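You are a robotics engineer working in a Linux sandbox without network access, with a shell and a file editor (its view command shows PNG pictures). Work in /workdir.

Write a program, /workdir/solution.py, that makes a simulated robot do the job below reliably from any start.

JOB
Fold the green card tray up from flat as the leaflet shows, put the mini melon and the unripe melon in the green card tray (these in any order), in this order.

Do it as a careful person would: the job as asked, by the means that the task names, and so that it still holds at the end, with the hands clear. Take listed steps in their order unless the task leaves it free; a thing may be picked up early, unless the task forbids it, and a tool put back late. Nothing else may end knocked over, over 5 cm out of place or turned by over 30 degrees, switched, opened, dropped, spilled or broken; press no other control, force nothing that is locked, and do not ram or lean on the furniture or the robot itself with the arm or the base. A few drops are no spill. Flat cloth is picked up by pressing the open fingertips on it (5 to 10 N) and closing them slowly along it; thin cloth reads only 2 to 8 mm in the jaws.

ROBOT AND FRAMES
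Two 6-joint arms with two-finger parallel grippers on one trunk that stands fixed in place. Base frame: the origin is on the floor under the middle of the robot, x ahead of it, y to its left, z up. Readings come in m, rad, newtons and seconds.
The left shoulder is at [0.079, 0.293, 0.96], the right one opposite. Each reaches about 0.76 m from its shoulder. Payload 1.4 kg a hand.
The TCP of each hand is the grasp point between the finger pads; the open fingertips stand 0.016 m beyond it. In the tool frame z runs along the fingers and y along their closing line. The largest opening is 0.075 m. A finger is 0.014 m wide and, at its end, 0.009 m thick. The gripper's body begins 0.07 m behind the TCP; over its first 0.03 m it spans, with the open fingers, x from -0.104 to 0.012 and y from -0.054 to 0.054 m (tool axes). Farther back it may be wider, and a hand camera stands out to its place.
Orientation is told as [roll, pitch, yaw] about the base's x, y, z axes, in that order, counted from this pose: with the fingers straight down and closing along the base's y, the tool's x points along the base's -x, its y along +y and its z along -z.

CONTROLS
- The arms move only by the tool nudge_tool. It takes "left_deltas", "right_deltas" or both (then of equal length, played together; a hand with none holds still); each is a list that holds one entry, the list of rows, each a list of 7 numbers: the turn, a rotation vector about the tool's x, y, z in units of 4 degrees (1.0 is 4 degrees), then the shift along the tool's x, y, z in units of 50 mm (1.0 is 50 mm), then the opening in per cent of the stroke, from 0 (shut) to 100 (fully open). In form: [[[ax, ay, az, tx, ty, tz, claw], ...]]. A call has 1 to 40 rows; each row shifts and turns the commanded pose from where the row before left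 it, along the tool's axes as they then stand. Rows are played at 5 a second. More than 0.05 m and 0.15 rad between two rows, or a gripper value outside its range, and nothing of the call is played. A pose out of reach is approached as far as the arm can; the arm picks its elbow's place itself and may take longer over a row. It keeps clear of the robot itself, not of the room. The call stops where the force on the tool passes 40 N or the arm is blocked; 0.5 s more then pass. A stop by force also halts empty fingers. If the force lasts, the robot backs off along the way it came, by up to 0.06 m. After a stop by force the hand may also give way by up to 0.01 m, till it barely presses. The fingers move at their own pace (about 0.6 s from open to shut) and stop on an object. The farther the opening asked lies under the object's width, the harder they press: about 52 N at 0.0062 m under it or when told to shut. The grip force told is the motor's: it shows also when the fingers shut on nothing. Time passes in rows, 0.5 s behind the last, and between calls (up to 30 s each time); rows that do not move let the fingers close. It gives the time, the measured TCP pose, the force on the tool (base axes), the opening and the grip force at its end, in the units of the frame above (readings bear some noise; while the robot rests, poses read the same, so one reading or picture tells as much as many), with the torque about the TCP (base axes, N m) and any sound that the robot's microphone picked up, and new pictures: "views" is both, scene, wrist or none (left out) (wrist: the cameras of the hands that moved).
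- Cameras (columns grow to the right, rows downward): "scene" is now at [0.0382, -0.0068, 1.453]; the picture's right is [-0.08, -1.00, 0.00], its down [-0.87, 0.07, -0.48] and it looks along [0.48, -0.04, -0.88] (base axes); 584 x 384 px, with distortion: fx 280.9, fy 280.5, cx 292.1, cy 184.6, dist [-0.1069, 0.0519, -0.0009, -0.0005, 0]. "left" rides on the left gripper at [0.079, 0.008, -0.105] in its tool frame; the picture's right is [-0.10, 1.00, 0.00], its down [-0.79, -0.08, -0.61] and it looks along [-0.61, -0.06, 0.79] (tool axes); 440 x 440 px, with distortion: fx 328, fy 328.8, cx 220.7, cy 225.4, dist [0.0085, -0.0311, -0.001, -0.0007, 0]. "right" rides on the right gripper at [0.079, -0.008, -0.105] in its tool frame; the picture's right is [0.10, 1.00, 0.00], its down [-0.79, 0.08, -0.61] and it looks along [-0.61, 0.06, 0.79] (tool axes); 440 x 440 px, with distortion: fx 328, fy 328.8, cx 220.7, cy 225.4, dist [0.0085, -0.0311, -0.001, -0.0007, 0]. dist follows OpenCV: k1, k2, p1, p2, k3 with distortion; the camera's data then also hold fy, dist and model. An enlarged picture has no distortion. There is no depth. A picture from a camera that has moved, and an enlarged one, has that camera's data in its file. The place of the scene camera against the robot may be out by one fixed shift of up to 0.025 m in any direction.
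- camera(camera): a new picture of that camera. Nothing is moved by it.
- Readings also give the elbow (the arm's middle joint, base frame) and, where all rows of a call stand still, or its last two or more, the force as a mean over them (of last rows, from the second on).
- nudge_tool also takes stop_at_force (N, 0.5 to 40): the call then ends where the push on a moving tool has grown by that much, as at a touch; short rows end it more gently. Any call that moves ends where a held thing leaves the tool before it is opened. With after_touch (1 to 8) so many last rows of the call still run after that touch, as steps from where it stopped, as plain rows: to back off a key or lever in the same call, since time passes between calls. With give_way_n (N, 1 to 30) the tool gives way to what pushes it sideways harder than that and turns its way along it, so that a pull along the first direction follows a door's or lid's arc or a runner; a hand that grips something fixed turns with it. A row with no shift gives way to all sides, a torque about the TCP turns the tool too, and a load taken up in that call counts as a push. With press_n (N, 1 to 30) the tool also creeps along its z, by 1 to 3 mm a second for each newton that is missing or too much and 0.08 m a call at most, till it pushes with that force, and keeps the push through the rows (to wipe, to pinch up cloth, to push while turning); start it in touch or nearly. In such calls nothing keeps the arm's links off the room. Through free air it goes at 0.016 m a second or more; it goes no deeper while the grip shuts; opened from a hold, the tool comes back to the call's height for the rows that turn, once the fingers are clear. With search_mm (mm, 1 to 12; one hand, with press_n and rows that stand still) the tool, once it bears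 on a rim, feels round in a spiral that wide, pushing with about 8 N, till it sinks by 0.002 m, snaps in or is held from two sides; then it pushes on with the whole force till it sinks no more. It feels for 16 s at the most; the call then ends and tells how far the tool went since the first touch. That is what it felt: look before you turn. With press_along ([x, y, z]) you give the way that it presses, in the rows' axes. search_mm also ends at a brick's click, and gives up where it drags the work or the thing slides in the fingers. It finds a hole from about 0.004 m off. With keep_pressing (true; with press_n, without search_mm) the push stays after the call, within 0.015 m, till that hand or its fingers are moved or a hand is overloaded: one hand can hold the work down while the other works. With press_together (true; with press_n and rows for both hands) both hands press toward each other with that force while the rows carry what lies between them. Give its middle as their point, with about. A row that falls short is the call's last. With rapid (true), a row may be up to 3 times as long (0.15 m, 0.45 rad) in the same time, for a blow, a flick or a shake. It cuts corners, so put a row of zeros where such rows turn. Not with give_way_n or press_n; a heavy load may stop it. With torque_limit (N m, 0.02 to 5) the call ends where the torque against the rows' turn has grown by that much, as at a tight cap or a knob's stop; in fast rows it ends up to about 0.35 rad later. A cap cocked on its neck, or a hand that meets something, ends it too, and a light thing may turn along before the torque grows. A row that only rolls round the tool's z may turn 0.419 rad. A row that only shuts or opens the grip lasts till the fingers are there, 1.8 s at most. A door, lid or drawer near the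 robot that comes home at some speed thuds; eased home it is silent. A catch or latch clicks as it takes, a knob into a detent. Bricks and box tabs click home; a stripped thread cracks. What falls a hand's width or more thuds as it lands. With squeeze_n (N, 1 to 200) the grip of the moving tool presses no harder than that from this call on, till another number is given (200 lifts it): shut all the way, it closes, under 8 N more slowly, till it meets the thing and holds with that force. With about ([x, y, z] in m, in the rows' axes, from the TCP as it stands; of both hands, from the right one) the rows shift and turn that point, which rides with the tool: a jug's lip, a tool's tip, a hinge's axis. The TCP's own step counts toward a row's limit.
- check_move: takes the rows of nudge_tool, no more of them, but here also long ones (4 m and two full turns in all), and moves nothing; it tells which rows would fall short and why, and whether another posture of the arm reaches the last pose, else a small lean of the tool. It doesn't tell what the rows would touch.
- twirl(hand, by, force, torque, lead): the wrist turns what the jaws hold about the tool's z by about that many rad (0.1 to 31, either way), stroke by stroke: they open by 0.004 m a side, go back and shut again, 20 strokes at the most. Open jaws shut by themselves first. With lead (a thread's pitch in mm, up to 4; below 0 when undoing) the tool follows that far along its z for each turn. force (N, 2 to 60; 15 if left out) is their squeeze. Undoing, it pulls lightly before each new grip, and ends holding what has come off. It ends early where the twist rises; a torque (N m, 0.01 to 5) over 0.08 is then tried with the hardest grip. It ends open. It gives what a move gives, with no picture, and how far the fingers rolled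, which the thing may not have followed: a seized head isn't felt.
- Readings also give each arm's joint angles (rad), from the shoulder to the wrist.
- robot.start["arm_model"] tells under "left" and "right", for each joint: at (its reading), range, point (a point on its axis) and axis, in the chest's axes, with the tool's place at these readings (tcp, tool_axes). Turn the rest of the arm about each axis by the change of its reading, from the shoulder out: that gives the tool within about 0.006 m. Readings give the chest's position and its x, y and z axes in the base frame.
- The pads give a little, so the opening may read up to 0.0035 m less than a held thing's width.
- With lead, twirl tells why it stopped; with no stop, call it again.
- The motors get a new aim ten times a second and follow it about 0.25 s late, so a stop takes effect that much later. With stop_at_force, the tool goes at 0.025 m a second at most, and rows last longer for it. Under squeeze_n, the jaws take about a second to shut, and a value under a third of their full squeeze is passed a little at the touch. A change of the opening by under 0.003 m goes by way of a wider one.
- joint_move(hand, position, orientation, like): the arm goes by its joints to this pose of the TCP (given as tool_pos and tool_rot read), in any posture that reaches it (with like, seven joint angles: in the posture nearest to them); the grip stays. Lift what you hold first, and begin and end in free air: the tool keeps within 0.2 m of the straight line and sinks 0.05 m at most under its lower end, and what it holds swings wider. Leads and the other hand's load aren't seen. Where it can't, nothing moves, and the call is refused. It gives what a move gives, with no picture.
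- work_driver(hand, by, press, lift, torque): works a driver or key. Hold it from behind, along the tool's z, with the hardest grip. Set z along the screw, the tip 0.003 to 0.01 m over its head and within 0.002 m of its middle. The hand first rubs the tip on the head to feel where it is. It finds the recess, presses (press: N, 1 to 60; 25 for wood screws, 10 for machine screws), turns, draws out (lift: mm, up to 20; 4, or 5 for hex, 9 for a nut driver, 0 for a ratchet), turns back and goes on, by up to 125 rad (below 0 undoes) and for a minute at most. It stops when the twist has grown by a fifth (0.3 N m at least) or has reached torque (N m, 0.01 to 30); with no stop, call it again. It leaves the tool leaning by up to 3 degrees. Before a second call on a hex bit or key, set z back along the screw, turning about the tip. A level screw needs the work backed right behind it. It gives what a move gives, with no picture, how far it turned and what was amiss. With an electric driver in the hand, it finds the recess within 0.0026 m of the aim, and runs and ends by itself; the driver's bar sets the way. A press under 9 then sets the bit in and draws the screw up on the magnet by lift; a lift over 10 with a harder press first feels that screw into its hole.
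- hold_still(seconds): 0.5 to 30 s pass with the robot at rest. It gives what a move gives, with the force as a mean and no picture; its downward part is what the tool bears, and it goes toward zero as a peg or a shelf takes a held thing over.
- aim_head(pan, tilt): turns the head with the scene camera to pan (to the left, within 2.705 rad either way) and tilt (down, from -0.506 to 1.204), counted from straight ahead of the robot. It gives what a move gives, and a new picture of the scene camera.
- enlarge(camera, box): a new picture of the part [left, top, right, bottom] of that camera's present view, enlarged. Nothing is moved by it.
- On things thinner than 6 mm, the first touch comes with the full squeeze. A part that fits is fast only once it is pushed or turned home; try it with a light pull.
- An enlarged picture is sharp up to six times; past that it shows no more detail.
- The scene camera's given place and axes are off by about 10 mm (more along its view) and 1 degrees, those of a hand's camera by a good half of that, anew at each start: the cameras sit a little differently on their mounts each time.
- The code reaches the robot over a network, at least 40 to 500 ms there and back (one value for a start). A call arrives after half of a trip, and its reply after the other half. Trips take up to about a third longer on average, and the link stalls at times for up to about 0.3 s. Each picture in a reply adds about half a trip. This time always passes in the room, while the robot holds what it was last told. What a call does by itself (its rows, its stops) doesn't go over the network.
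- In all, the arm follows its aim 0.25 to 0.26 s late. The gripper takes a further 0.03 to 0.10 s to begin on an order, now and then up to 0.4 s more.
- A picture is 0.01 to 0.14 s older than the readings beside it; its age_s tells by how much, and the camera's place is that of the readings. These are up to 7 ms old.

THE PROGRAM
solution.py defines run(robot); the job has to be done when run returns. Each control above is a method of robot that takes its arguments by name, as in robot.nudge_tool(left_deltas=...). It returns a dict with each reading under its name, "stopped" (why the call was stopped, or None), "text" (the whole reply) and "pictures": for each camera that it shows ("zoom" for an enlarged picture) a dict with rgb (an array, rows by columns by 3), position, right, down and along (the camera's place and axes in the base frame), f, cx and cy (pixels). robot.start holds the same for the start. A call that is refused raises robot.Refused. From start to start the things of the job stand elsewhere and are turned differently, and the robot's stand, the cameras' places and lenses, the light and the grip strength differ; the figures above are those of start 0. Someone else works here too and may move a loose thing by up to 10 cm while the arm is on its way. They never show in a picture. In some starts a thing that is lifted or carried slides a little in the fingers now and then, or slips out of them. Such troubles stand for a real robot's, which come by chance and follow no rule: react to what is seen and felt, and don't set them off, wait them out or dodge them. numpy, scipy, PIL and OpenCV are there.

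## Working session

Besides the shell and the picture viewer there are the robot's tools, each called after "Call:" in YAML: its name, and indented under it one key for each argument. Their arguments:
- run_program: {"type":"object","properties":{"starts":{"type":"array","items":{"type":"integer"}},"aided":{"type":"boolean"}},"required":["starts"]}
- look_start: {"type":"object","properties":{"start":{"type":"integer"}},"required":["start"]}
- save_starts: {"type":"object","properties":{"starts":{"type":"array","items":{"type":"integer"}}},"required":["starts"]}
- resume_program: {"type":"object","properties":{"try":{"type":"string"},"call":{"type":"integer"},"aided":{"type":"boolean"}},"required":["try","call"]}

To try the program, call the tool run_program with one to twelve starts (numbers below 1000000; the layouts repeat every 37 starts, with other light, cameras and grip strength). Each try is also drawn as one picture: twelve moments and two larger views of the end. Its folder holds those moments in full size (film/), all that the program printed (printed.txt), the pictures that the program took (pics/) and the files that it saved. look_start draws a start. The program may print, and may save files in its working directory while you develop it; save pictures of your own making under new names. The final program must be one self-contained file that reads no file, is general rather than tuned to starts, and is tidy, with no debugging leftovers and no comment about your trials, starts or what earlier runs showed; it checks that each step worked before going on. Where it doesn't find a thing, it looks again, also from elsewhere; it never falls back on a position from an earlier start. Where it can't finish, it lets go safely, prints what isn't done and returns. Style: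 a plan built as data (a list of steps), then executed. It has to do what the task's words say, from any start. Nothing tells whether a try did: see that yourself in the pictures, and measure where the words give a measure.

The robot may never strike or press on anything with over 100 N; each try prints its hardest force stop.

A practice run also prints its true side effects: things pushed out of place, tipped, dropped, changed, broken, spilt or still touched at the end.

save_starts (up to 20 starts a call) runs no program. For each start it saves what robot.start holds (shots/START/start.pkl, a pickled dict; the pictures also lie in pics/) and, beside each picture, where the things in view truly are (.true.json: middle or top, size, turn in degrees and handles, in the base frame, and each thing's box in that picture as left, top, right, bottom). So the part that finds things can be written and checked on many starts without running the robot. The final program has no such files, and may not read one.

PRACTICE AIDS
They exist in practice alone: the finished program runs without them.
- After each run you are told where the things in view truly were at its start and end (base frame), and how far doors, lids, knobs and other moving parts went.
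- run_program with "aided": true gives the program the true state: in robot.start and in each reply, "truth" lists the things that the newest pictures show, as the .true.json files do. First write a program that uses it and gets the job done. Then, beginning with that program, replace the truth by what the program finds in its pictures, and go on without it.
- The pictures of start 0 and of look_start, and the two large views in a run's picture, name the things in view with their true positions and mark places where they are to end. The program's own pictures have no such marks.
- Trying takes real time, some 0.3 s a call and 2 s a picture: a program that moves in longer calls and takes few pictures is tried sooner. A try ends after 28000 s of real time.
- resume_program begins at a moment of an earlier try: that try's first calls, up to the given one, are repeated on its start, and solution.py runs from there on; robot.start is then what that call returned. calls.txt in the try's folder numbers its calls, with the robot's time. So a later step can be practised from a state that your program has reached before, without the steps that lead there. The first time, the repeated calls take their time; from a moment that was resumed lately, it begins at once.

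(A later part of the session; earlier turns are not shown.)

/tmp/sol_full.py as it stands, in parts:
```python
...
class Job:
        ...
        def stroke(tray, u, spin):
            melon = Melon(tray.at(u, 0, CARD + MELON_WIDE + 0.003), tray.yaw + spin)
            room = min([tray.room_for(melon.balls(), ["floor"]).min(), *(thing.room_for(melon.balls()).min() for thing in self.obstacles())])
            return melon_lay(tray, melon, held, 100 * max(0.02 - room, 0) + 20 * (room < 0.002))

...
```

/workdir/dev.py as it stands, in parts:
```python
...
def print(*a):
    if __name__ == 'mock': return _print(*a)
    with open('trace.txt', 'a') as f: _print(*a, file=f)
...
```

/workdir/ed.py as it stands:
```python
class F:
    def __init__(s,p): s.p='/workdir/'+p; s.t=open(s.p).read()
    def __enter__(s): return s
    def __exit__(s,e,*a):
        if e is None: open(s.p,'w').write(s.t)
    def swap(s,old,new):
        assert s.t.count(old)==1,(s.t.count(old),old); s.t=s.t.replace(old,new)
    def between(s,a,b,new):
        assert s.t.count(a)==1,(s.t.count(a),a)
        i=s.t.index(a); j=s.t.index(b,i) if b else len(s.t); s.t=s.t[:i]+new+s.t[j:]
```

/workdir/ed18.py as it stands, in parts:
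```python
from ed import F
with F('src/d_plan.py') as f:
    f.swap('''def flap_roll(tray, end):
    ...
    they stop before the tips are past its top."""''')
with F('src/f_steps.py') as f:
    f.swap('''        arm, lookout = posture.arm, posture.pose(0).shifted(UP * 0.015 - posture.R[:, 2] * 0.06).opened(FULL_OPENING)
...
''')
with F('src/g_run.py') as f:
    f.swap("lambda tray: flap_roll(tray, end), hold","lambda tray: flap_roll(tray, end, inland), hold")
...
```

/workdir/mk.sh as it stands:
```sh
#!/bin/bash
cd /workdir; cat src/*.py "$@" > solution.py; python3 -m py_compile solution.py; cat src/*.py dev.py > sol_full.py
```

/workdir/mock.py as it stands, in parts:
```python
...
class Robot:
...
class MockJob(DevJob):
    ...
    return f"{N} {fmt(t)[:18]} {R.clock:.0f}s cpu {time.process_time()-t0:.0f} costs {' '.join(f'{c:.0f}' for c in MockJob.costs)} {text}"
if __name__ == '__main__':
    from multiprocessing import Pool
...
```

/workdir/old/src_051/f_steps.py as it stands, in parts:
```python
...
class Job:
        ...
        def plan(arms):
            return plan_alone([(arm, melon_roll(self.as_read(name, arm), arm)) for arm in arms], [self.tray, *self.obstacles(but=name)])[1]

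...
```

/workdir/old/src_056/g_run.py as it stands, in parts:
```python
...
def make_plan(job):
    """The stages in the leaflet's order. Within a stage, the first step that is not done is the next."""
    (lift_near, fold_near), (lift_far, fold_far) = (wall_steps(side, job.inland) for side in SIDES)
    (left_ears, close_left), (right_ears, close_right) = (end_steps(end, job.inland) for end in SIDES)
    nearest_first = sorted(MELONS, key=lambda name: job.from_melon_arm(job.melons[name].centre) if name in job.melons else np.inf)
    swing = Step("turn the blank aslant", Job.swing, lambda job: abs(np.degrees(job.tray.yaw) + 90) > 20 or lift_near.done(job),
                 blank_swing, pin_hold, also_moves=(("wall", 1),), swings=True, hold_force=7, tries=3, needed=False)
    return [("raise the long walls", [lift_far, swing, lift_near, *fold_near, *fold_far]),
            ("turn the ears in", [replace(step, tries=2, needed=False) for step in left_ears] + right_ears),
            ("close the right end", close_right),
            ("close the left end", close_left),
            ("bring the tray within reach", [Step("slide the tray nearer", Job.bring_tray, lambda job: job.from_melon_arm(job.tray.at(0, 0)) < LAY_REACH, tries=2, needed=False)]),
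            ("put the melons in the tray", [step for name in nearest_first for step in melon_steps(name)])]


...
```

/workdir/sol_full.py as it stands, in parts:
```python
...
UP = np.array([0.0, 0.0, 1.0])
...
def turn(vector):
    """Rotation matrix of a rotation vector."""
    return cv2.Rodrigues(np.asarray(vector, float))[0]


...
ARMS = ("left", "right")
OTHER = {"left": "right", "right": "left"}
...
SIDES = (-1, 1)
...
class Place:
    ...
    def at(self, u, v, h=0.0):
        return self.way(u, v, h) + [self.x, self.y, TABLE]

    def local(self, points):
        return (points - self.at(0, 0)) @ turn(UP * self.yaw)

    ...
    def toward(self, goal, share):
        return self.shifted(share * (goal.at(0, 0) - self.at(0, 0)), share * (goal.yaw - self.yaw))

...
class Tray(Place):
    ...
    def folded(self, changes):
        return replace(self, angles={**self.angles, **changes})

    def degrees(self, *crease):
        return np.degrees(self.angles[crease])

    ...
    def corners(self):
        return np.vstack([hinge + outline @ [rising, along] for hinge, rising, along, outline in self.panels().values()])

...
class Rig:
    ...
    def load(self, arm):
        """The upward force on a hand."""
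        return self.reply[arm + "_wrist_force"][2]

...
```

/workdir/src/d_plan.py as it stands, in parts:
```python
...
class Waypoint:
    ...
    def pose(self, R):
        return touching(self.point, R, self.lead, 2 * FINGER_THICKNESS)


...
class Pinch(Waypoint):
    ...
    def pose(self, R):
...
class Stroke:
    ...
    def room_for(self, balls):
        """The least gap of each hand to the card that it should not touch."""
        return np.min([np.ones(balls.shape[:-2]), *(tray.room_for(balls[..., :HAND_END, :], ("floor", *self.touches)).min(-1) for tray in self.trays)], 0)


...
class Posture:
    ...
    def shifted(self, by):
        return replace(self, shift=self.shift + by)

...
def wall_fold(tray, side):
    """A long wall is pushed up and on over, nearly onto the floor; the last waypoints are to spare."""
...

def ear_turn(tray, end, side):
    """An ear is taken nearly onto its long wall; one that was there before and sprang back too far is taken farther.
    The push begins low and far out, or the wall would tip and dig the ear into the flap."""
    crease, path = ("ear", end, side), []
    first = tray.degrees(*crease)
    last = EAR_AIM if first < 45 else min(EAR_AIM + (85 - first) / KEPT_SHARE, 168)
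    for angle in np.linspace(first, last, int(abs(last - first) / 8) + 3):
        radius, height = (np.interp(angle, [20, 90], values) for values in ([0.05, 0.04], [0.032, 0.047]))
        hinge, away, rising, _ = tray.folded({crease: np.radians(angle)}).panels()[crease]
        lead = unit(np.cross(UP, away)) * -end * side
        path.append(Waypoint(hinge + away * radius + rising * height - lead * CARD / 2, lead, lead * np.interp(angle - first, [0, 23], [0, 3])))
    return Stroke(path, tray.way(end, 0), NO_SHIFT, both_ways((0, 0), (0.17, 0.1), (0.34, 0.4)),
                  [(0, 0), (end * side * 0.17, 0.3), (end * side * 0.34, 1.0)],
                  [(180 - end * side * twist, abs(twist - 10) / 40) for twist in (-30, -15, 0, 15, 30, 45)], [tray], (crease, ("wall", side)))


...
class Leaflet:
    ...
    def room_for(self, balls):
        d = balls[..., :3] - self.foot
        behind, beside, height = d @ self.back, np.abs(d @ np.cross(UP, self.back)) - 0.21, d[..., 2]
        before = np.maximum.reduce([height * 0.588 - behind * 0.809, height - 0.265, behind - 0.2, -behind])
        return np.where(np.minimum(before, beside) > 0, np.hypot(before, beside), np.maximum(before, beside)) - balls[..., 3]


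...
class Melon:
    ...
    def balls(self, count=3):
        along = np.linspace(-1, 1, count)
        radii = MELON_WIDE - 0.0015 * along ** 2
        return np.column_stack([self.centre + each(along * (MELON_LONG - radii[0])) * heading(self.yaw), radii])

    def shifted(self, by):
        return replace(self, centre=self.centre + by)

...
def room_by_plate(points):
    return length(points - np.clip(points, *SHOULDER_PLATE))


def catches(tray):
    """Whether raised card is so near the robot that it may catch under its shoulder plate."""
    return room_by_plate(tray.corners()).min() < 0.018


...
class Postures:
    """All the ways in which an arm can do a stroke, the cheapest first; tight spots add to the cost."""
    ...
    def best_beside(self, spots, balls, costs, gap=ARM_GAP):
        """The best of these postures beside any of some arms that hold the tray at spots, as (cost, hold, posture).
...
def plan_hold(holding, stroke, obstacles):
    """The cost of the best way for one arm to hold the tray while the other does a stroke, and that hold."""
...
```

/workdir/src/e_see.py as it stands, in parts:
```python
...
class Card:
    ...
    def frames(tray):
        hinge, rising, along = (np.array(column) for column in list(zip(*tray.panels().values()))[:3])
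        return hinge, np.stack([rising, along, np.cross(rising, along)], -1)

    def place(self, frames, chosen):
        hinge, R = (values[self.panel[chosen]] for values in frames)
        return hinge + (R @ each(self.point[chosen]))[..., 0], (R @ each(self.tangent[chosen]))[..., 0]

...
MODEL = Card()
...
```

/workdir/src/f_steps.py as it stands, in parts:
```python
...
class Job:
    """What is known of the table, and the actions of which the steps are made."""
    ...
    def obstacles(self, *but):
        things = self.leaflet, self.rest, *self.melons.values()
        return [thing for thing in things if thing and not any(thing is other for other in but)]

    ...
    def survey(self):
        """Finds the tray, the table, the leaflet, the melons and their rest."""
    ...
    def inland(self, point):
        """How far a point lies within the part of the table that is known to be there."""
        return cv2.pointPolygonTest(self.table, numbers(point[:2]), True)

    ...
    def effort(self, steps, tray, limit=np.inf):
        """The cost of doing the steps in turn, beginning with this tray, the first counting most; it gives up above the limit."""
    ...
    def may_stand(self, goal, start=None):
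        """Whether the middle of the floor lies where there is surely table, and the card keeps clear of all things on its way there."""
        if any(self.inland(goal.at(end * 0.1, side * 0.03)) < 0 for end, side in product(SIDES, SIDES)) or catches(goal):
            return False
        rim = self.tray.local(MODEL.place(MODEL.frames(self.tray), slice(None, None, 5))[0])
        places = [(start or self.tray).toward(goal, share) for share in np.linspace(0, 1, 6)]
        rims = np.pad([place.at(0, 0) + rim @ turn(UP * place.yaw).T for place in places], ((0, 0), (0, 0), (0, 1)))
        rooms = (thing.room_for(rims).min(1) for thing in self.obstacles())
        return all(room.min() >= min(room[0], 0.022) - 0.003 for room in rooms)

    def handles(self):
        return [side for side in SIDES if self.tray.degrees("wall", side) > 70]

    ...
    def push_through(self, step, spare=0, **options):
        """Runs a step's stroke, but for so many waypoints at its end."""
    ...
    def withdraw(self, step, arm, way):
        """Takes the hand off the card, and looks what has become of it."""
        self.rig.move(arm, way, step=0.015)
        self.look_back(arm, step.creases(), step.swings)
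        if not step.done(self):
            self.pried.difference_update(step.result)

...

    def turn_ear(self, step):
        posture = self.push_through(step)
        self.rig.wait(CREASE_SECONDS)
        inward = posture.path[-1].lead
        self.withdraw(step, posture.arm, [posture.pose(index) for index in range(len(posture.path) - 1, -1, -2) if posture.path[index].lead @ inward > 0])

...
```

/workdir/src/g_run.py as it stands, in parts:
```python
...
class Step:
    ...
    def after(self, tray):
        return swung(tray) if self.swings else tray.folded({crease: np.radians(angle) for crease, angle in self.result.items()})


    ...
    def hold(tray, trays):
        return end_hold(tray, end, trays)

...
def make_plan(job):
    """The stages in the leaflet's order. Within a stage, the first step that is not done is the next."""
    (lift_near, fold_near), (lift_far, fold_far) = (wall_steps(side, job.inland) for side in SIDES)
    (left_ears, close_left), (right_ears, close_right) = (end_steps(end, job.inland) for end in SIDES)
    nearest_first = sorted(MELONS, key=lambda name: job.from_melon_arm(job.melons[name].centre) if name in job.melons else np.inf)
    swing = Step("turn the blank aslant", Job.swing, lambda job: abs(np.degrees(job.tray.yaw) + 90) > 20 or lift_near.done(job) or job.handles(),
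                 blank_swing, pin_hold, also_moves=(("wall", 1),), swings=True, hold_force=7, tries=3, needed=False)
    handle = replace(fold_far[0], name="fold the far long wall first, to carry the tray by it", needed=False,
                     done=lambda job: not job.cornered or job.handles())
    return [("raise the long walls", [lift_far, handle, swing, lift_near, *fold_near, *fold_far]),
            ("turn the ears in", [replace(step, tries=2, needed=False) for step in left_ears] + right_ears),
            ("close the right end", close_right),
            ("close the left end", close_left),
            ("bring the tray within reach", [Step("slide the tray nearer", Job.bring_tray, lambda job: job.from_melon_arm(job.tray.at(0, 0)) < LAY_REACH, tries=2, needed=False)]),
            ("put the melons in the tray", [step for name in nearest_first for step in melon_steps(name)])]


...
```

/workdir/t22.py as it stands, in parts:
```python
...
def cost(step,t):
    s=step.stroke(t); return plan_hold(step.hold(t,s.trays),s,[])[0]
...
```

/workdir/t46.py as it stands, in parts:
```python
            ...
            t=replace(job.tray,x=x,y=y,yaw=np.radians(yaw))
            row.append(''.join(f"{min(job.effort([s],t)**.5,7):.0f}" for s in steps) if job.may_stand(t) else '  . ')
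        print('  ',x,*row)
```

View /workdir/shots/13/pics/000_scene.png

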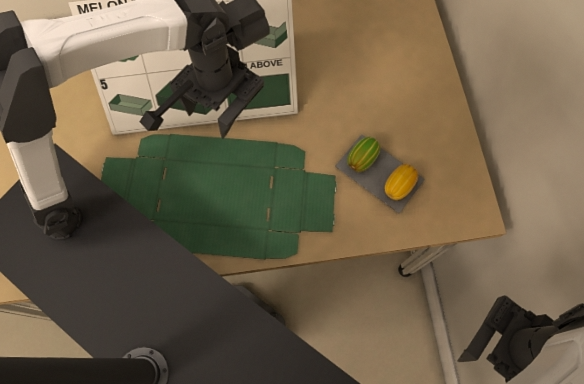

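```bash
cd /workdir; cat > t56.py <<'E'
import sys; mode=sys.argv[1]; sys.argv=sys.argv[:1]
exec(open('mock.py').read().split("if __name__ == '__main__'")[0])
R=Robot(13); job=MockJob(R); job.survey(); plan=make_plan(job)
print(job.leaflet, job.rest)
job.tray=job.tray.folded({('wall',1):np.radians(13 if mode=='flat' else 86)})
S={s.name:s for s in plan[0][1]}; steps=[S['lift the near long wall'],S['fold the near long wall']]+[S['fold the far long wall']]*(mode=='flat')
def why(t):
    if any(job.inland(t.at(e*.1,s*.03))<0 for e in SIDES for s in SIDES): return ' t '
    if catches(t): return ' c '
    for name,th in (('L',job.leaflet),('R',job.rest)):
        rim = job.tray.local(MODEL.place(MODEL.frames(job.tray), slice(None, None, 5))[0])
        rims = np.pad([p.at(0,0)+rim@turn(UP*p.yaw).T for p in (job.tray,t)],((0,0),(0,0),(0,1)))
        r=th.room_for(rims).min(1)
        if r[1]<min(r[0],.022)-.003: return f' {name}{min(9,max(0,(.022-r[1])*100)):.0f}'
    return ' w '
for yaw in ((-57,) if mode=='flat' else (-77,-67,-57,-47,-37)):
    ys=np.arange(.21,-.05,-.02); print(yaw,'  ',*(f'{y*100:3.0f}' for y in ys))
    for x in np.arange(.41,.26,-.02):
        row=[]
        for y in ys:
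            t=replace(job.tray,x=x,y=y,yaw=np.radians(yaw))
            row.append(''.join(f"{min(job.effort([s],t)**.5,7):.0f}" for s in steps).rjust(3) if job.may_stand(t) else why(t))
        print(f'  {x:.2f}',*row)
E
export LEAF=.417,.278,42 TRAY=.305,.145,-57; (python3 t56.py flat > a.txt & python3 t56.py up > b.txt; wait); tail -n +3 a.txt; tail -n +4 b.txt
```

```text
Leaflet(foot=array([0.417, 0.278, 0.74 ]), back=array([0.743, 0.669, 0.   ])) Rest(x=np.float64(0.5505), y=np.float64(-0.1075), yaw=np.float64(1.5203341527780407))
-57     21  19  17  15  13  11   9   7   5   3   1  -1  -3
  0.41  L9  L8  L7  L6  L5  L4  L3  L2  L1  R3  R3  R3  R3
  0.39  L8  L7  L6  L5  L4  L3  L2  L1  R3  R3  R3  R3  R3
  0.37  L7  L6  L5  L4  L3  L1  L0  R3  R3  R3  R3  R3  R3
  0.35  L6  L5  L4  L2  L1  R3  R3  R3  R3  R3  R3  R3  R3
  0.33  L4  L3  L2  L1  R3  R3  R3  R3  R3  R3  R3  R3  R3
  0.31  L3  L2  L1  R2  R2  R2  R2  R2  R2  R2  R2  R3  t 
  0.29  L2  L1 776 774 774 773 772 772 772 772 772  t   t 
  0.27  L1 777 775 775 773 772 772 772 772 772  t   t   t 
-77     21  19  17  15  13  11   9   7   5   3   1  -1  -3
  0.41  L9  L9  L9  L9  L8  L7  L6  L5  L4  L3  L1  R3  R3
  0.39  L9  L9  L9  L8  L7  L6  L5  L4  L2  L1  R2  R2  R2
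  0.37  L8  L8  L8  L7  L6  L5  L3  L2  L1  w   w   w   w 
  0.35  L7  L7  L7  L6  L4  L3  L2  L1  77  77  77  77  t 
  0.33  L6  L6  L5  L4  L3  L2  L1  77  77  77  77  t   t 
  0.31  L4  L4  L4  L3  L2  L1  77  77  77  77  t   t   t 
  0.29  L3  L3  L3  L2  L0  77  77  77  77  t   t   t   t 
  0.27  L2  L2  L2  L0  77  77  77  77  t   t   t   t   t 
-67     21  19  17  15  13  11   9   7   5   3   1  -1  -3
  0.41  L9  L8  L7  L6  L5  L4  L3  L2  L0  R3  R3  R3  R3
  0.39  L7  L7  L6  L5  L4  L3  L2  L0  R3  R3  R3  R3  R3
  0.37  L6  L5  L5  L4  L3  L2  R3  R3  R3  R3  R3  R3  R3
  0.35  L5  L4  L4  L3  L1  R3  R3  R3  R3  R3  R2  R2  w 
  0.33  L3  L3  L2  L1  77  77  77  77  77  77  77  77  t 
  0.31  L2  L2  L1  77  77  77  77  77  77  77  77  t   t 
  0.29  L1  L0  77  77  77  77  77  77  77  77  t   t   t 
  0.27  77  77  77  77  77  77  77  77  77  t   t   t   t 
-57     21  19  17  15  13  11   9   7   5   3   1  -1  -3
  0.41  L6  L5  L4  L3  L2  L0  R3  R3  R3  R3  R3  R3  R3
  0.39  L5  L4  L3  L2  L0  R3  R3  R3  R3  R3  R3  R3  R3
  0.37  L4  L3  L2  R3  R3  R3  R3  R3  R3  R3  R3  R3  R3
  0.35  L2  L1  R2  R3  R3  R3  R3  R3  R3  R3  R3  R3  R3
  0.33  L1  w   R2  R3  R3  R3  R3  R3  R3  R3  R3  R3  R3
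  0.31  77  77  77  R2  R2  R2  R2  R2  R2  R2  R2  R3  t 
  0.29  77  77  77  77  77  77  77  77  77  77  77  t   t 
  0.27  77  77  77  77  77  77  77  77  77  77  t   t   t 
-47     21  19  17  15  13  11   9   7   5   3   1  -1  -3
  0.41  L4  L3  L2  L0  R3  R3  R3  R3  R3  R3  R3  R3  R3
  0.39  L3  L2  R3  R3  R3  R3  R3  R3  R3  R3  R3  R3  R3
  0.37  L2  R2  R3  R3  R3  R3  R3  R3  R3  R3  R3  R3  R3
  0.35  w   w   R2  R3  R3  R3  R3  R3  R3  R3  R3  R3  R3
  0.33  77  w   w   R2  R3  R3  R3  R3  R3  R3  R3  R3  R3
  0.31  77  w   w   w   R2  R3  R3  R3  R3  R3  R3  R3  R3
  0.29  77  77  77  w   R2  R2  R3  R3  R3  R3  R3  R3  R3
  0.27  77  77  77  77  77  77  77  77  77  77  77  77  t 
-37     21  19  17  15  13  11   9   7   5   3   1  -1  -3
  0.41  L6  L5  L3  L2  L1  R3  R3  R3  R3  R3  R3  R3  R3
  0.39  L5  L4  L3  L1  R3  R3  R3  R3  R3  R3  R3  R3  R3
  0.37  L4  L3  L2  R3  R3  R3  R3  R3  R3  R3  R3  R3  R3
  0.35  L3  L2  L0  R3  R3  R3  R3  R3  R3  R3  R3  R3  R3
  0.33  L2  L0  R2  R3  R3  R3  R3  R3  R3  R3  R3  R3  R3
  0.31  L1  77  77  R2  R2  R3  R3  R3  R3  R3  R3  R3  R3
  0.29  77  77  77  w   w   R2  R2  R3  R3  R3  R3  R3  t 
  0.27  c   c   c   c   c   c   c   c   c   c   c   t   t 
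```

```bash
cd /workdir; cat > t57.py <<'E'
import sys; mode=sys.argv[1]; sys.argv=sys.argv[:1]
exec(open('mock.py').read().split("if __name__ == '__main__'")[0])
R=Robot(13); job=MockJob(R); job.survey(); plan=make_plan(job)
job.tray=job.tray.folded({('wall',1):np.radians(13 if mode=='flat' else 86)})
S={s.name:s for s in plan[0][1]}; steps=[S['lift the near long wall'],S['fold the near long wall']]
def gap(t): return min(room_by_plate(t.folded({('wall',-1):np.radians(a)}).corners()).min() for a in (50,60,75,90))
for x,y,yaw in [(.33,.13,-67),(.33,.09,-67),(.33,.05,-67),(.33,.01,-67),(.35,-.03,-67),(.345,.09,-72),(.345,.05,-72),(.35,.01,-72),(.35,.05,-77),(.37,.03,-77),(.37,-.01,-77),(.35,.19,-52),(.34,.2,-55),(.35,.21,-47),(.35,.12,-57),(.37,.14,-57)]:
    t=replace(job.tray,x=x,y=y,yaw=np.radians(yaw)); row=[]
    for s in steps:
        st=s.stroke(t); P=Postures('right',st,job.obstacles()); H=Postures('left',s.hold(t,st.trays),job.obstacles())
        row.append(f"{plan_hold(s.hold(t,st.trays),st,job.obstacles())[0]:.1f} (stroke {P.cost[0] if P else 9:.1f} hold {H.cost[0] if H else 9:.1f})"); t=s.after(t)
    print(x,y,yaw,job.may_stand(replace(job.tray,x=x,y=y,yaw=np.radians(yaw))),f'{gap(t)*1e3:.0f}',*row)
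E
export LEAF=.417,.278,42 TRAY=.305,.145,-57; (python3 t57.py flat > a.txt & python3 t57.py up > b.txt; wait); tail -n +3 a.txt; tail -n +3 b.txt; unset LEAF TRAY; timeout 400 python3 mock.py 13 50
```

```text
0.33 0.13 -67 False 9 inf (stroke 9.0 hold 0.0) 4.8 (stroke 3.5 hold 0.1)
0.33 0.09 -67 True 9 5.4 (stroke 4.6 hold 0.0) 4.3 (stroke 2.5 hold 0.1)
0.33 0.05 -67 False 9 4.3 (stroke 3.5 hold 0.0) 4.2 (stroke 1.9 hold 0.1)
0.33 0.01 -67 False 9 4.0 (stroke 2.9 hold 0.0) 4.2 (stroke 1.9 hold 0.1)
0.35 -0.03 -67 False 24 3.7 (stroke 2.0 hold 0.0) 2.8 (stroke 1.0 hold 0.1)
0.345 0.09 -72 False 28 13.1 (stroke 5.5 hold 0.0) 4.9 (stroke 3.6 hold 0.1)
0.345 0.05 -72 False 28 5.3 (stroke 4.4 hold 0.0) 4.3 (stroke 2.4 hold 0.1)
0.35 0.01 -72 False 33 3.8 (stroke 2.7 hold 0.0) 3.4 (stroke 1.7 hold 0.1)
0.35 0.05 -77 False 43 inf (stroke 9.0 hold 0.0) 8.3 (stroke 4.6 hold 0.1)
0.37 0.03 -77 False 63 5.3 (stroke 3.1 hold 0.0) 3.4 (stroke 2.0 hold 0.1)
0.37 -0.01 -77 False 63 4.7 (stroke 2.6 hold 0.0) 4.0 (stroke 1.4 hold 0.1)
0.35 0.19 -52 False 7 1.4 (stroke 0.2 hold 0.0) 2.4 (stroke 0.2 hold 0.1)
0.34 0.2 -55 False 2 1.8 (stroke 0.6 hold 0.0) 2.7 (stroke 0.6 hold 0.1)
0.35 0.21 -47 False 3 1.8 (stroke 0.0 hold 0.0) 2.9 (stroke 0.2 hold 0.2)
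0.35 0.12 -57 False 11 1.1 (stroke 0.1 hold 0.0) 2.4 (stroke 0.4 hold 0.1)
0.37 0.14 -57 False 27 1.1 (stroke 0.1 hold 0.0) 2.0 (stroke 0.2 hold 0.1)
0.33 0.13 -67 True 9 inf (stroke 9.0 hold 0.0) 9.6 (stroke 3.5 hold 0.5)
0.33 0.09 -67 True 9 12.1 (stroke 4.6 hold 0.0) 9.1 (stroke 2.5 hold 0.5)
0.33 0.05 -67 True 9 10.1 (stroke 3.5 hold 0.0) 9.0 (stroke 1.9 hold 0.5)
0.33 0.01 -67 True 9 8.7 (stroke 2.9 hold 0.0) 9.0 (stroke 1.9 hold 0.5)
0.35 -0.03 -67 False 24 7.6 (stroke 2.0 hold 0.0) 7.4 (stroke 1.0 hold 0.5)
0.345 0.09 -72 True 28 inf (stroke 5.5 hold 0.0) 9.7 (stroke 3.6 hold 0.5)
0.345 0.05 -72 True 28 11.9 (stroke 4.4 hold 0.0) 9.1 (stroke 2.4 hold 0.5)
0.35 0.01 -72 True 33 8.9 (stroke 2.7 hold 0.0) 8.0 (stroke 1.7 hold 0.5)
0.35 0.05 -77 True 43 inf (stroke 9.0 hold 0.0) 14.2 (stroke 4.6 hold 0.5)
0.37 0.03 -77 False 63 9.2 (stroke 3.1 hold 0.0) 8.0 (stroke 2.0 hold 0.5)
0.37 -0.01 -77 False 63 8.7 (stroke 2.6 hold 0.0) 7.9 (stroke 1.4 hold 0.5)
0.35 0.19 -52 False 7 4.8 (stroke 0.2 hold 0.0) 7.0 (stroke 0.2 hold 0.5)
0.34 0.2 -55 False 2 6.4 (stroke 0.6 hold 0.0) 7.0 (stroke 0.6 hold 0.5)
0.35 0.21 -47 False 3 4.8 (stroke 0.0 hold 0.0) 7.2 (stroke 0.2 hold 0.5)
0.35 0.12 -57 False 11 5.6 (stroke 0.1 hold 0.0) 7.0 (stroke 0.4 hold 0.5)
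0.37 0.14 -57 False 27 4.8 (stroke 0.1 hold 0.0) 7.0 (stroke 0.2 hold 0.5)
13 (0.297,0.147,-58)  163s cpu 84 costs 2 2 inf inf inf inf inf inf to (0.267,0.087,-58) W ; ! lift the near long wall: the arms cannot reach that part of the tray ; Stopped: could not lift the near long wall. Not done: raise the long walls; turn the ears in; close the right end; close the left end; bring the tray multiprocessing.pool.RemoteTraceback: 
"""
Traceback (most recent call last):
  File "/workdir/mock.py", line 68, in one
    R = Robot(N); out = io.StringIO(); t0 = time.process_time(); MockJob.costs = []
  File "/workdir/mock.py", line 9, in __init__
    s.start = pickle.load(open(f'/workdir/shots/{N}/start.pkl', 'rb')); s.clock = 0; s.calls = 0; s.N = N; s.least = 0; s.heard = ''
                          ~~~~^^^^^^^^^^^^^^^^^^^^^^^^^^^^^^^^^^^^^^^
FileNotFoundError: [Errno 2] No such file or directory: '/workdir/shots/50/start.pkl'
"""

The above exception was the direct cause of the following exception:

Traceback (most recent call last):
  File "/workdir/mock.py", line 78, in <module>
    for line in Pool(2).imap(one, Ns): print(line, flush=True)
                ~~~~~~~~~~~~^^^^^^^^^
FileNotFoundError: [Errno 2] No such file or directory: '/workdir/shots/50/start.pkl'
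```

```bash
cd /workdir; cat > t58.py <<'E'
import sys; sys.argv=sys.argv[:1]
exec(open('mock.py').read().split("if __name__ == '__main__'")[0])
R=Robot(13); job=MockJob(R); job.survey(); plan=make_plan(job)
S={s.name:s for s in plan[0][1]}; steps=[S['lift the near long wall'],S['fold the near long wall']]
for far in (13,45,60,86):
  for x,y,yaw in [(.358,.2,-48),(.41,.08,-55)]:
    t=replace(job.tray,x=x,y=y,yaw=np.radians(yaw)).folded({('wall',1):np.radians(far)}); row=[]
    obst=job.obstacles() if y>.1 else []
    for s in steps:
        st=s.stroke(t)
        for arm in ARMS:
            P=Postures(arm,st,obst); H=Postures(OTHER[arm],s.hold(t,st.trays),obst)
            if P and H:
                c,i,j=P.best_beside(H.path[0].point+H.shift,H.balls[:,0],H.cost)
                if i is not None:
                    Rl=lambda R:(turn(UP*t.yaw).T@R)
                    row.append(f"{s.name[:4]} {arm[0]} {c:.1f}: P{P.cost[j]:.1f} u{t.local(P.shift[j]+t.at(0,0))[0]:.2f} z{Rl(P.R[j])[:2,2].round(2)} H{H.cost[i]:.1f} at{t.local(H.shift[i]+t.at(0,0))[:2].round(3)} z{Rl(H.R[i])[:2,2].round(2)} x{Rl(H.R[i])[:2,0].round(1)}")
        t=s.after(t)
    print(far,x,y,yaw,*row,sep='\n   ' if 0 else ' | ')
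E
export LEAF=.417,.278,42 TRAY=.305,.145,-57; python3 t58.py | tail -n +3
```

```text
13 | 0.358 | 0.2 | -48 | lift r 1.7: P0.2 u0.08 z[-0.13 -0.1 ] H0.6 at[0.045 0.013] z[ 0.14 -0.21] x[-0.9 -0.5] | fold r 2.9: P0.2 u0.07 z[-0.19  0.23] H1.2 at[0.    0.026] z[ 0.14 -0.21] x[-0.9 -0.5]
13 | 0.41 | 0.08 | -55 | lift l 12.3: P1.5 u-0.05 z[ 0.25 -0.1 ] H2.2 at[0.085 0.026] z[-0.15  0.05] x[-1. -0.] | lift r 1.0: P0.3 u-0.03 z[-0.13 -0.1 ] H0.2 at[-0.045  0.026] z[ 0.   -0.21] x[-0.5 -0.8] | fold r 2.0: P0.2 u0.07 z[-0.19  0.23] H0.5 at[-0.     0.026] z[ 0.14 -0.21] x[-0.5 -0.8]
45 | 0.358 | 0.2 | -48 | lift r 1.7: P0.2 u0.08 z[-0.13 -0.1 ] H0.6 at[0.045 0.013] z[ 0.14 -0.21] x[-0.9 -0.5] | fold r 2.9: P0.2 u0.07 z[-0.19  0.23] H1.2 at[0.    0.026] z[ 0.14 -0.21] x[-0.9 -0.5]
45 | 0.41 | 0.08 | -55 | lift l 12.3: P1.5 u-0.05 z[ 0.25 -0.1 ] H2.2 at[0.085 0.026] z[-0.15  0.05] x[-1. -0.] | lift r 1.2: P0.2 u0.03 z[-0.13 -0.1 ] H0.5 at[-0.     0.026] z[ 0.14 -0.21] x[-0.9 -0.5] | fold r 2.2: P0.2 u0.07 z[-0.19  0.23] H0.5 at[-0.     0.026] z[ 0.14 -0.21] x[-0.9 -0.5]
60 | 0.358 | 0.2 | -48 | lift r 2.0: P0.2 u0.05 z[-0.13 -0.1 ] H0.3 at[0. 0.] z[ 0.14 -0.21] x[-0.9 -0.5] | fold r 3.8: P1.0 u0.04 z[-0.36  0.22] H1.0 at[-0.045  0.013] z[ 0.14 -0.21] x[-0.9 -0.5]
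60 | 0.41 | 0.08 | -55 | lift l 12.3: P1.5 u-0.05 z[ 0.25 -0.1 ] H2.2 at[0.085 0.026] z[-0.15  0.05] x[-1. -0.] | lift r 1.9: P0.2 u0.08 z[-0.13 -0.1 ] H0.8 at[0.045 0.013] z[ 0.14 -0.21] x[-0.9 -0.5] | fold r 3.5: P0.2 u0.00 z[-0.19  0.23] H1.3 at[-0.085  0.026] z[ 0.15 -0.1 ] x[-0.9 -0.5]
86 | 0.358 | 0.2 | -48 | lift r 4.8: P0.6 u0.08 z[-0.25 -0.1 ] H0.9 at[0.    0.026] z[ 0.14 -0.21] x[-0.9  0.5] | fold r 7.2: P1.2 u0.10 z[-0.36  0.22] H0.8 at[-0.045  0.013] z[ 0.14 -0.21] x[-1. -0.]
86 | 0.41 | 0.08 | -55 | lift l 12.5: P1.5 u-0.05 z[ 0.25 -0.1 ] H2.3 at[0.085 0.026] z[-0.15  0.05] x[-1. -0.] | lift r 4.8: P0.6 u0.08 z[-0.25 -0.1 ] H0.9 at[-0.     0.026] z[ 0.14 -0.21] x[-0.9  0.5] | fold r 7.0: P1.2 u0.10 z[-0.36  0.22] H0.5 at[-0.045  0.013] z[ 0.   -0.21] x[-1. -0.]
```

```bash
cd /workdir; cat > ed19.py <<'E'
from ed import F
with F('src/d_plan.py') as f:
    f.swap('''def ear_turn(tray, end, side):''','''def half_fold(tray, side):
    """The same only as far as upright, from where the wall springs half way back."""
    stroke = wall_fold(tray, side)
    return replace(stroke, path=stroke.path[:12], trays=stroke.trays[:2])


def ear_turn(tray, end, side):''')
with F('src/f_steps.py') as f:
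    f.swap('''        rooms = (thing.room_for(rims).min(1) for thing in self.obstacles())
        return all(room.min() >= min(room[0], 0.022) - 0.003 for room in rooms)
''','''        rooms = ((thing.room_for(rims).min(1), self.spacing(thing)) for thing in self.obstacles())
        return all(room.min() >= min(room[0], spacing) - 0.003 for room, spacing in rooms)

    def spacing(self, thing):
        """The gap that the card keeps from a thing. A cornered blank may come close, and up against the leaflet."""
        if self.cornered and not self.handles():
            return -0.012 if thing is self.leaflet else 0.01
        return 0.022
''')
    f.swap('''    def turn_ear(self, step):''','''    def half_fold_wall(self, step):
        posture = self.push_through(step)
        out = -posture.path[0].lead
        self.withdraw(step, posture.arm, [posture.pose(-1).shifted(UP * up + out * off) for up, off in ((0.012, 0.012), (0.035, 0.035))])

    def turn_ear(self, step):''')
with F('src/g_run.py') as f:
    f.swap("> 20 or lift_near.done(job) or job.handles(),","> 20 or lift_near.done(job),")
    f.between('''    handle = replace(fold_far[0]''','''    return [("raise the long walls"''','''    narrow = replace(fold_far[0], name="half raise the far long wall, to gain room", action=Job.half_fold_wall, stroke=lambda tray: half_fold(tray, 1),
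                     done=lambda job: not job.cornered or job.tray.degrees("wall", 1) > 36, result={("wall", 1): 48}, tries=2, needed=False)
''')
    f.swap("[lift_far, handle, swing, lift_near,","[lift_far, swing, narrow, lift_near,")
E
python3 ed19.py; grep -n -A3 "narrow = " src/g_run.py | cut -c1-120; ./mk.sh dev.py; (LEAF=.417,.278,42 TRAY=.305,.145,-57 timeout 560 python3 mock.py 13 -v > m13.txt 2>&1 &  timeout 560 python3 mock.py 13 > m14.txt 2>&1; wait); grep -E "==|Trouble|Stopped|MOVED|MOCK|cpu" m13.txt | cut -c1-130 | sed 's/== #[0-9]* //;s/ the / /g' | tr '\n' ';'; echo; cat m14.txt
```

```text
90:    narrow = replace(fold_far[0], name="half raise the far long wall, to gain room", action=Job.half_fold_wall, strok
91-                     done=lambda job: not job.cornered or job.tray.degrees("wall", 1) > 36, result={("wall", 1): 48},
92-    return [("raise the long walls", [lift_far, swing, narrow, lift_near, *fold_near, *fold_far]),
93-            ("turn the ears in", [replace(step, tries=2, needed=False) for step in left_ears] + right_ears),
13 (0.297,0.147,-58)  717s cpu 194 costs 2 2 3 6 3 1 3 1 3 0 0 2 0 1 1    melons m [ 0.548 -0.157  0.772] u [ 0.553 -0.058  0.772];28s lift far long wall;   MOVED blank has no room for this step l [ 83. 157. 150.] F[0. 0. 0.] w0.0;61s half raise far long wall, to gain room;74s lift near long wall;118s fold near long wall;drag to (0.335,0.055,-77) W;186s fold far long wall;drag to (0.365,-0.005,-87) ;254s turn in near ear of left end;292s turn in far ear of left end;333s turn in near ear of right end;378s turn in far ear of right end;426s lift flap of right end;455s raise outer wall of right end;491s roll inner wall of right end over;533s lift flap of left end;564s raise outer wall of left end;602s roll inner wall of left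 end over;643s pick up mini melon;656s lay mini melon in tray;677s pick up unripe melon;691s lay unripe melon in tray;
13 (0.297,0.147,-58)  803s cpu 222 costs 2 2 5 6 3 2 3 1 3 0 0 1 0 0 1 to (0.297,0.087,-58) W ; to (0.327,0.027,-78) W ; to (0.375,-0.033,-86)  ; to (0.375,-0.003,-76) 
```

```bash
cd /workdir; cat > t56.py <<'E'
import sys; sys.argv=sys.argv[:1]
exec(open('mock.py').read().split("if __name__ == '__main__'")[0])
R=Robot(13); job=MockJob(R); job.survey(); plan=make_plan(job); job.cornered=True
job.tray=job.tray.folded({('wall',1):np.radians(48)})
rim = job.tray.local(MODEL.place(MODEL.frames(job.tray), slice(None, None, 5))[0])
for yaw in (-57,-52,-48):
  ys=np.arange(.25,.14,-.015); print(yaw,'  ',*(f'{y*100:11.1f}' for y in ys))
  for x in np.arange(.38,.33,-.0125):
    row=[]
    for y in ys:
        t=replace(job.tray,x=x,y=y,yaw=np.radians(yaw)); rims=np.pad(t.at(0,0)+rim@turn(UP*t.yaw).T,((0,0),(0,1)))
        g=min(room_by_plate(t.folded({('wall',-1):np.radians(a)}).corners()).min() for a in (50,60,75,90))
        row.append(f"{job.leaflet.room_for(rims).min()*1e3:3.0f},{job.rest.room_for(rims).min()*1e3:3.0f},{g*1e3:2.0f}{'*' if job.may_stand(t) else ' '}")
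    print(f'  {x:.3f}',*row)
E
LEAF=.417,.278,42 TRAY=.305,.145,-57 python3 t56.py | tail -n +3; python3 - <<'E'
import json
for t in json.load(open('/workdir/shots/13/pics/000_scene.true.json'))['things']:
    if 'pivot' not in t: print({k:t[k] for k in t if k in('name','centre','size','yaw','top')})
E
```

```text
-57           25.0        23.5        22.0        20.5        19.0        17.5        16.0        14.5
  0.380 -45, 31,38  -38, 20,38  -30, 16,38  -21,  5,38  -13, -4,38   -5, -4,38    3, -4,38   11, -4,38 
  0.367 -36, 35,26  -30, 30,26  -22, 18,26  -14,  8,26   -6,  2,26    2, -4,26   10, -4,26   19, -4,26 
  0.355 -28, 45,16  -23, 31,16  -15, 21,16   -6, 17,16    2,  5,16   10, -4,16   18, -4,16   26, -4,16 
  0.342 -19, 44, 5  -15, 36, 5   -7, 31, 5    1, 18, 5    9,  8, 5   17,  3, 5   25, -4, 5   34, -4, 5 
-52           25.0        23.5        22.0        20.5        19.0        17.5        16.0        14.5
  0.380 -34, 32,30  -26, 23,30  -18,  9,30  -10,  2,30   -2, -1,30    7, -4,30   15, -4,30   23, -4,30 
  0.367 -26, 36,20  -18, 23,20  -10, 16,20   -2, 12,20    6, -1,20   14, -4,20   22, -4,20   30, -4,20 
  0.355 -18, 38,11  -11, 30,11*  -3, 25,11*   5, 12,11   14,  5,11   22,  1,11   30, -4,11   38, -4,11 
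  0.342 -10, 45, 3*  -3, 38, 3*   5, 26, 3*  13, 19, 3   21, 14, 3   29,  0, 3   37, -4, 3   45, -4, 3 
-48           25.0        23.5        22.0        20.5        19.0        17.5        16.0        14.5
  0.380 -26, 40,26  -18, 25,26   -9, 10,26   -1,  3,26    7, -3,26   15, -4,26   23, -4,26   31, -4,26 
  0.367 -18, 39,16  -10, 24,16   -2, 18,16    6,  6,16   14, -4,16   22, -4,16   31, -4,16   39, -4,16 
  0.355 -11, 39, 8   -2, 32, 8    6, 19, 8   14, 10, 8   22,  8, 8   30, -1, 8   38, -4, 8   46, -4, 8 
  0.342  -3, 45, 1*   5, 32, 1*  13, 25, 1*  21, 22, 1*  29,  9, 1   37,  0, 1   46, -1, 1   54, -4, 1 
{'name': 'green card tray', 'centre': [0.297, 0.147, 0.741], 'size': [0.246, 0.138, 0.003], 'yaw': -58.0}
{'name': 'mini melon', 'centre': [0.548, -0.157, 0.772], 'size': [0.079, 0.054, 0.054], 'yaw': -2.0}
{'name': 'green card tray inside', 'top': [0.301, 0.149, 0.743], 'size': [0.202, 0.111], 'yaw': -58.0}
{'name': 'unripe melon', 'centre': [0.553, -0.058, 0.772], 'size': [0.079, 0.054, 0.054], 'yaw': 178.0}
{'name': 'leaflet', 'centre': [0.479, 0.338, 0.873], 'size': [0.42, 0.193, 0.265], 'yaw': -45.0}
```

```bash
cd /workdir; cat > t56.py <<'E'
import sys; sys.argv=sys.argv[:1]
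exec(open('mock.py').read().split("if __name__ == '__main__'")[0])
R=Robot(13); job=MockJob(R); job.survey(); plan=make_plan(job); job.cornered=True
job.tray=job.tray.folded({('wall',1):np.radians(48)})
rim = job.tray.local(MODEL.place(MODEL.frames(job.tray), slice(None, None, 5))[0])
for x,y in ((.365,.205),(.365,.217),(.36,.23)):
    g=replace(job.tray,x=x,y=y); P=[job.tray.toward(g,s) for s in np.linspace(0,1,6)]
    rims=np.pad([p.at(0,0)+rim@turn(UP*p.yaw).T for p in P],((0,0),(0,0),(0,1)))
    print([(th.room_for(rims).min(1)*1e3).round() for th in job.obstacles()])
E
LEAF=.417,.278,42 TRAY=.305,.145,-57 python3 t56.py | tail -n +3;  python3 t56.py | tail -n +2
```

```text
[array([ 56.,  42.,  29.,  15.,   1., -12.]), array([ 9.,  2.,  4.,  9.,  7., 10.]), array([34., 34., 35., 37., 41., 43.]), array([103., 106., 110., 113., 117., 120.])]
[array([ 56.,  41.,  26.,  11.,  -4., -19.]), array([ 9.,  4.,  6.,  9., 14., 19.]), array([34., 35., 39., 43., 48., 53.]), array([103., 108., 114., 119., 125., 130.])]
[array([ 56.,  40.,  25.,   9.,  -7., -23.]), array([ 9.,  7.,  9., 14., 24., 26.]), array([34., 38., 43., 50., 58., 66.]), array([103., 111., 119., 127., 135., 144.])]
leaflet [0.411 0.27 ] 45 False
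[array([ 43.,  29.,  14.,   0., -14., -29.]), array([20.,  7.,  5.,  7.,  9., 14.]), array([42., 38., 39., 39., 42., 43.]), array([108., 111., 113., 116., 119., 121.])]
[array([ 43.,  27.,  12.,  -4., -20., -36.]), array([20.,  7.,  6., 14., 13., 17.]), array([42., 40., 42., 44., 49., 53.]), array([108., 113., 117., 122., 127., 131.])]
[array([ 43.,  27.,  10.,  -7., -24., -40.]), array([20.,  9., 11., 19., 22., 29.]), array([42., 42., 46., 51., 59., 66.]), array([108., 116., 123., 130., 138., 145.])]
```

```bash
cd /workdir; python3 - <<'E'
from ed import F
with F('src/f_steps.py') as f:
    f.swap("return -0.012 if thing is self.leaflet else 0.01","return -0.032 if thing is self.leaflet else 0.006")
    f.swap("A cornered blank may come close, and up against the leaflet.","A cornered blank may come close, and nudge the leaflet a little.")
E
./mk.sh dev.py; (LEAF=.417,.278,42 TRAY=.305,.145,-57 timeout 560 python3 mock.py 13 > m13.txt 2>&1 &  timeout 560 python3 mock.py 13 > m14.txt 2>&1; wait); cat m13.txt m14.txt
```

```text
13 (0.297,0.147,-58)  776s cpu 225 costs 2 2 3 3 5 1 3 2 3 0 0 1 1 1 1 to (0.365,0.235,-57) W ; to (0.365,0.205,-57) W ; to (0.293,0.157,-81) W ; to (0.353,0.037,-91) W
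13 (0.297,0.147,-58)  803s cpu 249 costs 2 2 5 6 3 2 3 1 3 0 0 1 0 0 1 to (0.297,0.087,-58) W ; to (0.327,0.027,-78) W ; to (0.375,-0.033,-86)  ; to (0.375,-0.003,-76) 
```

```bash
cd /workdir; python3 - <<'E'
from ed import F
with F('src/f_steps.py') as f:
    f.swap("return -0.032 if thing is self.leaflet else 0.006","return -0.036 if thing is self.leaflet else 0.004")
E
./mk.sh dev.py; mkdir -p old/src_058; cp src/* old/src_058/
```

```text
(no output)
```

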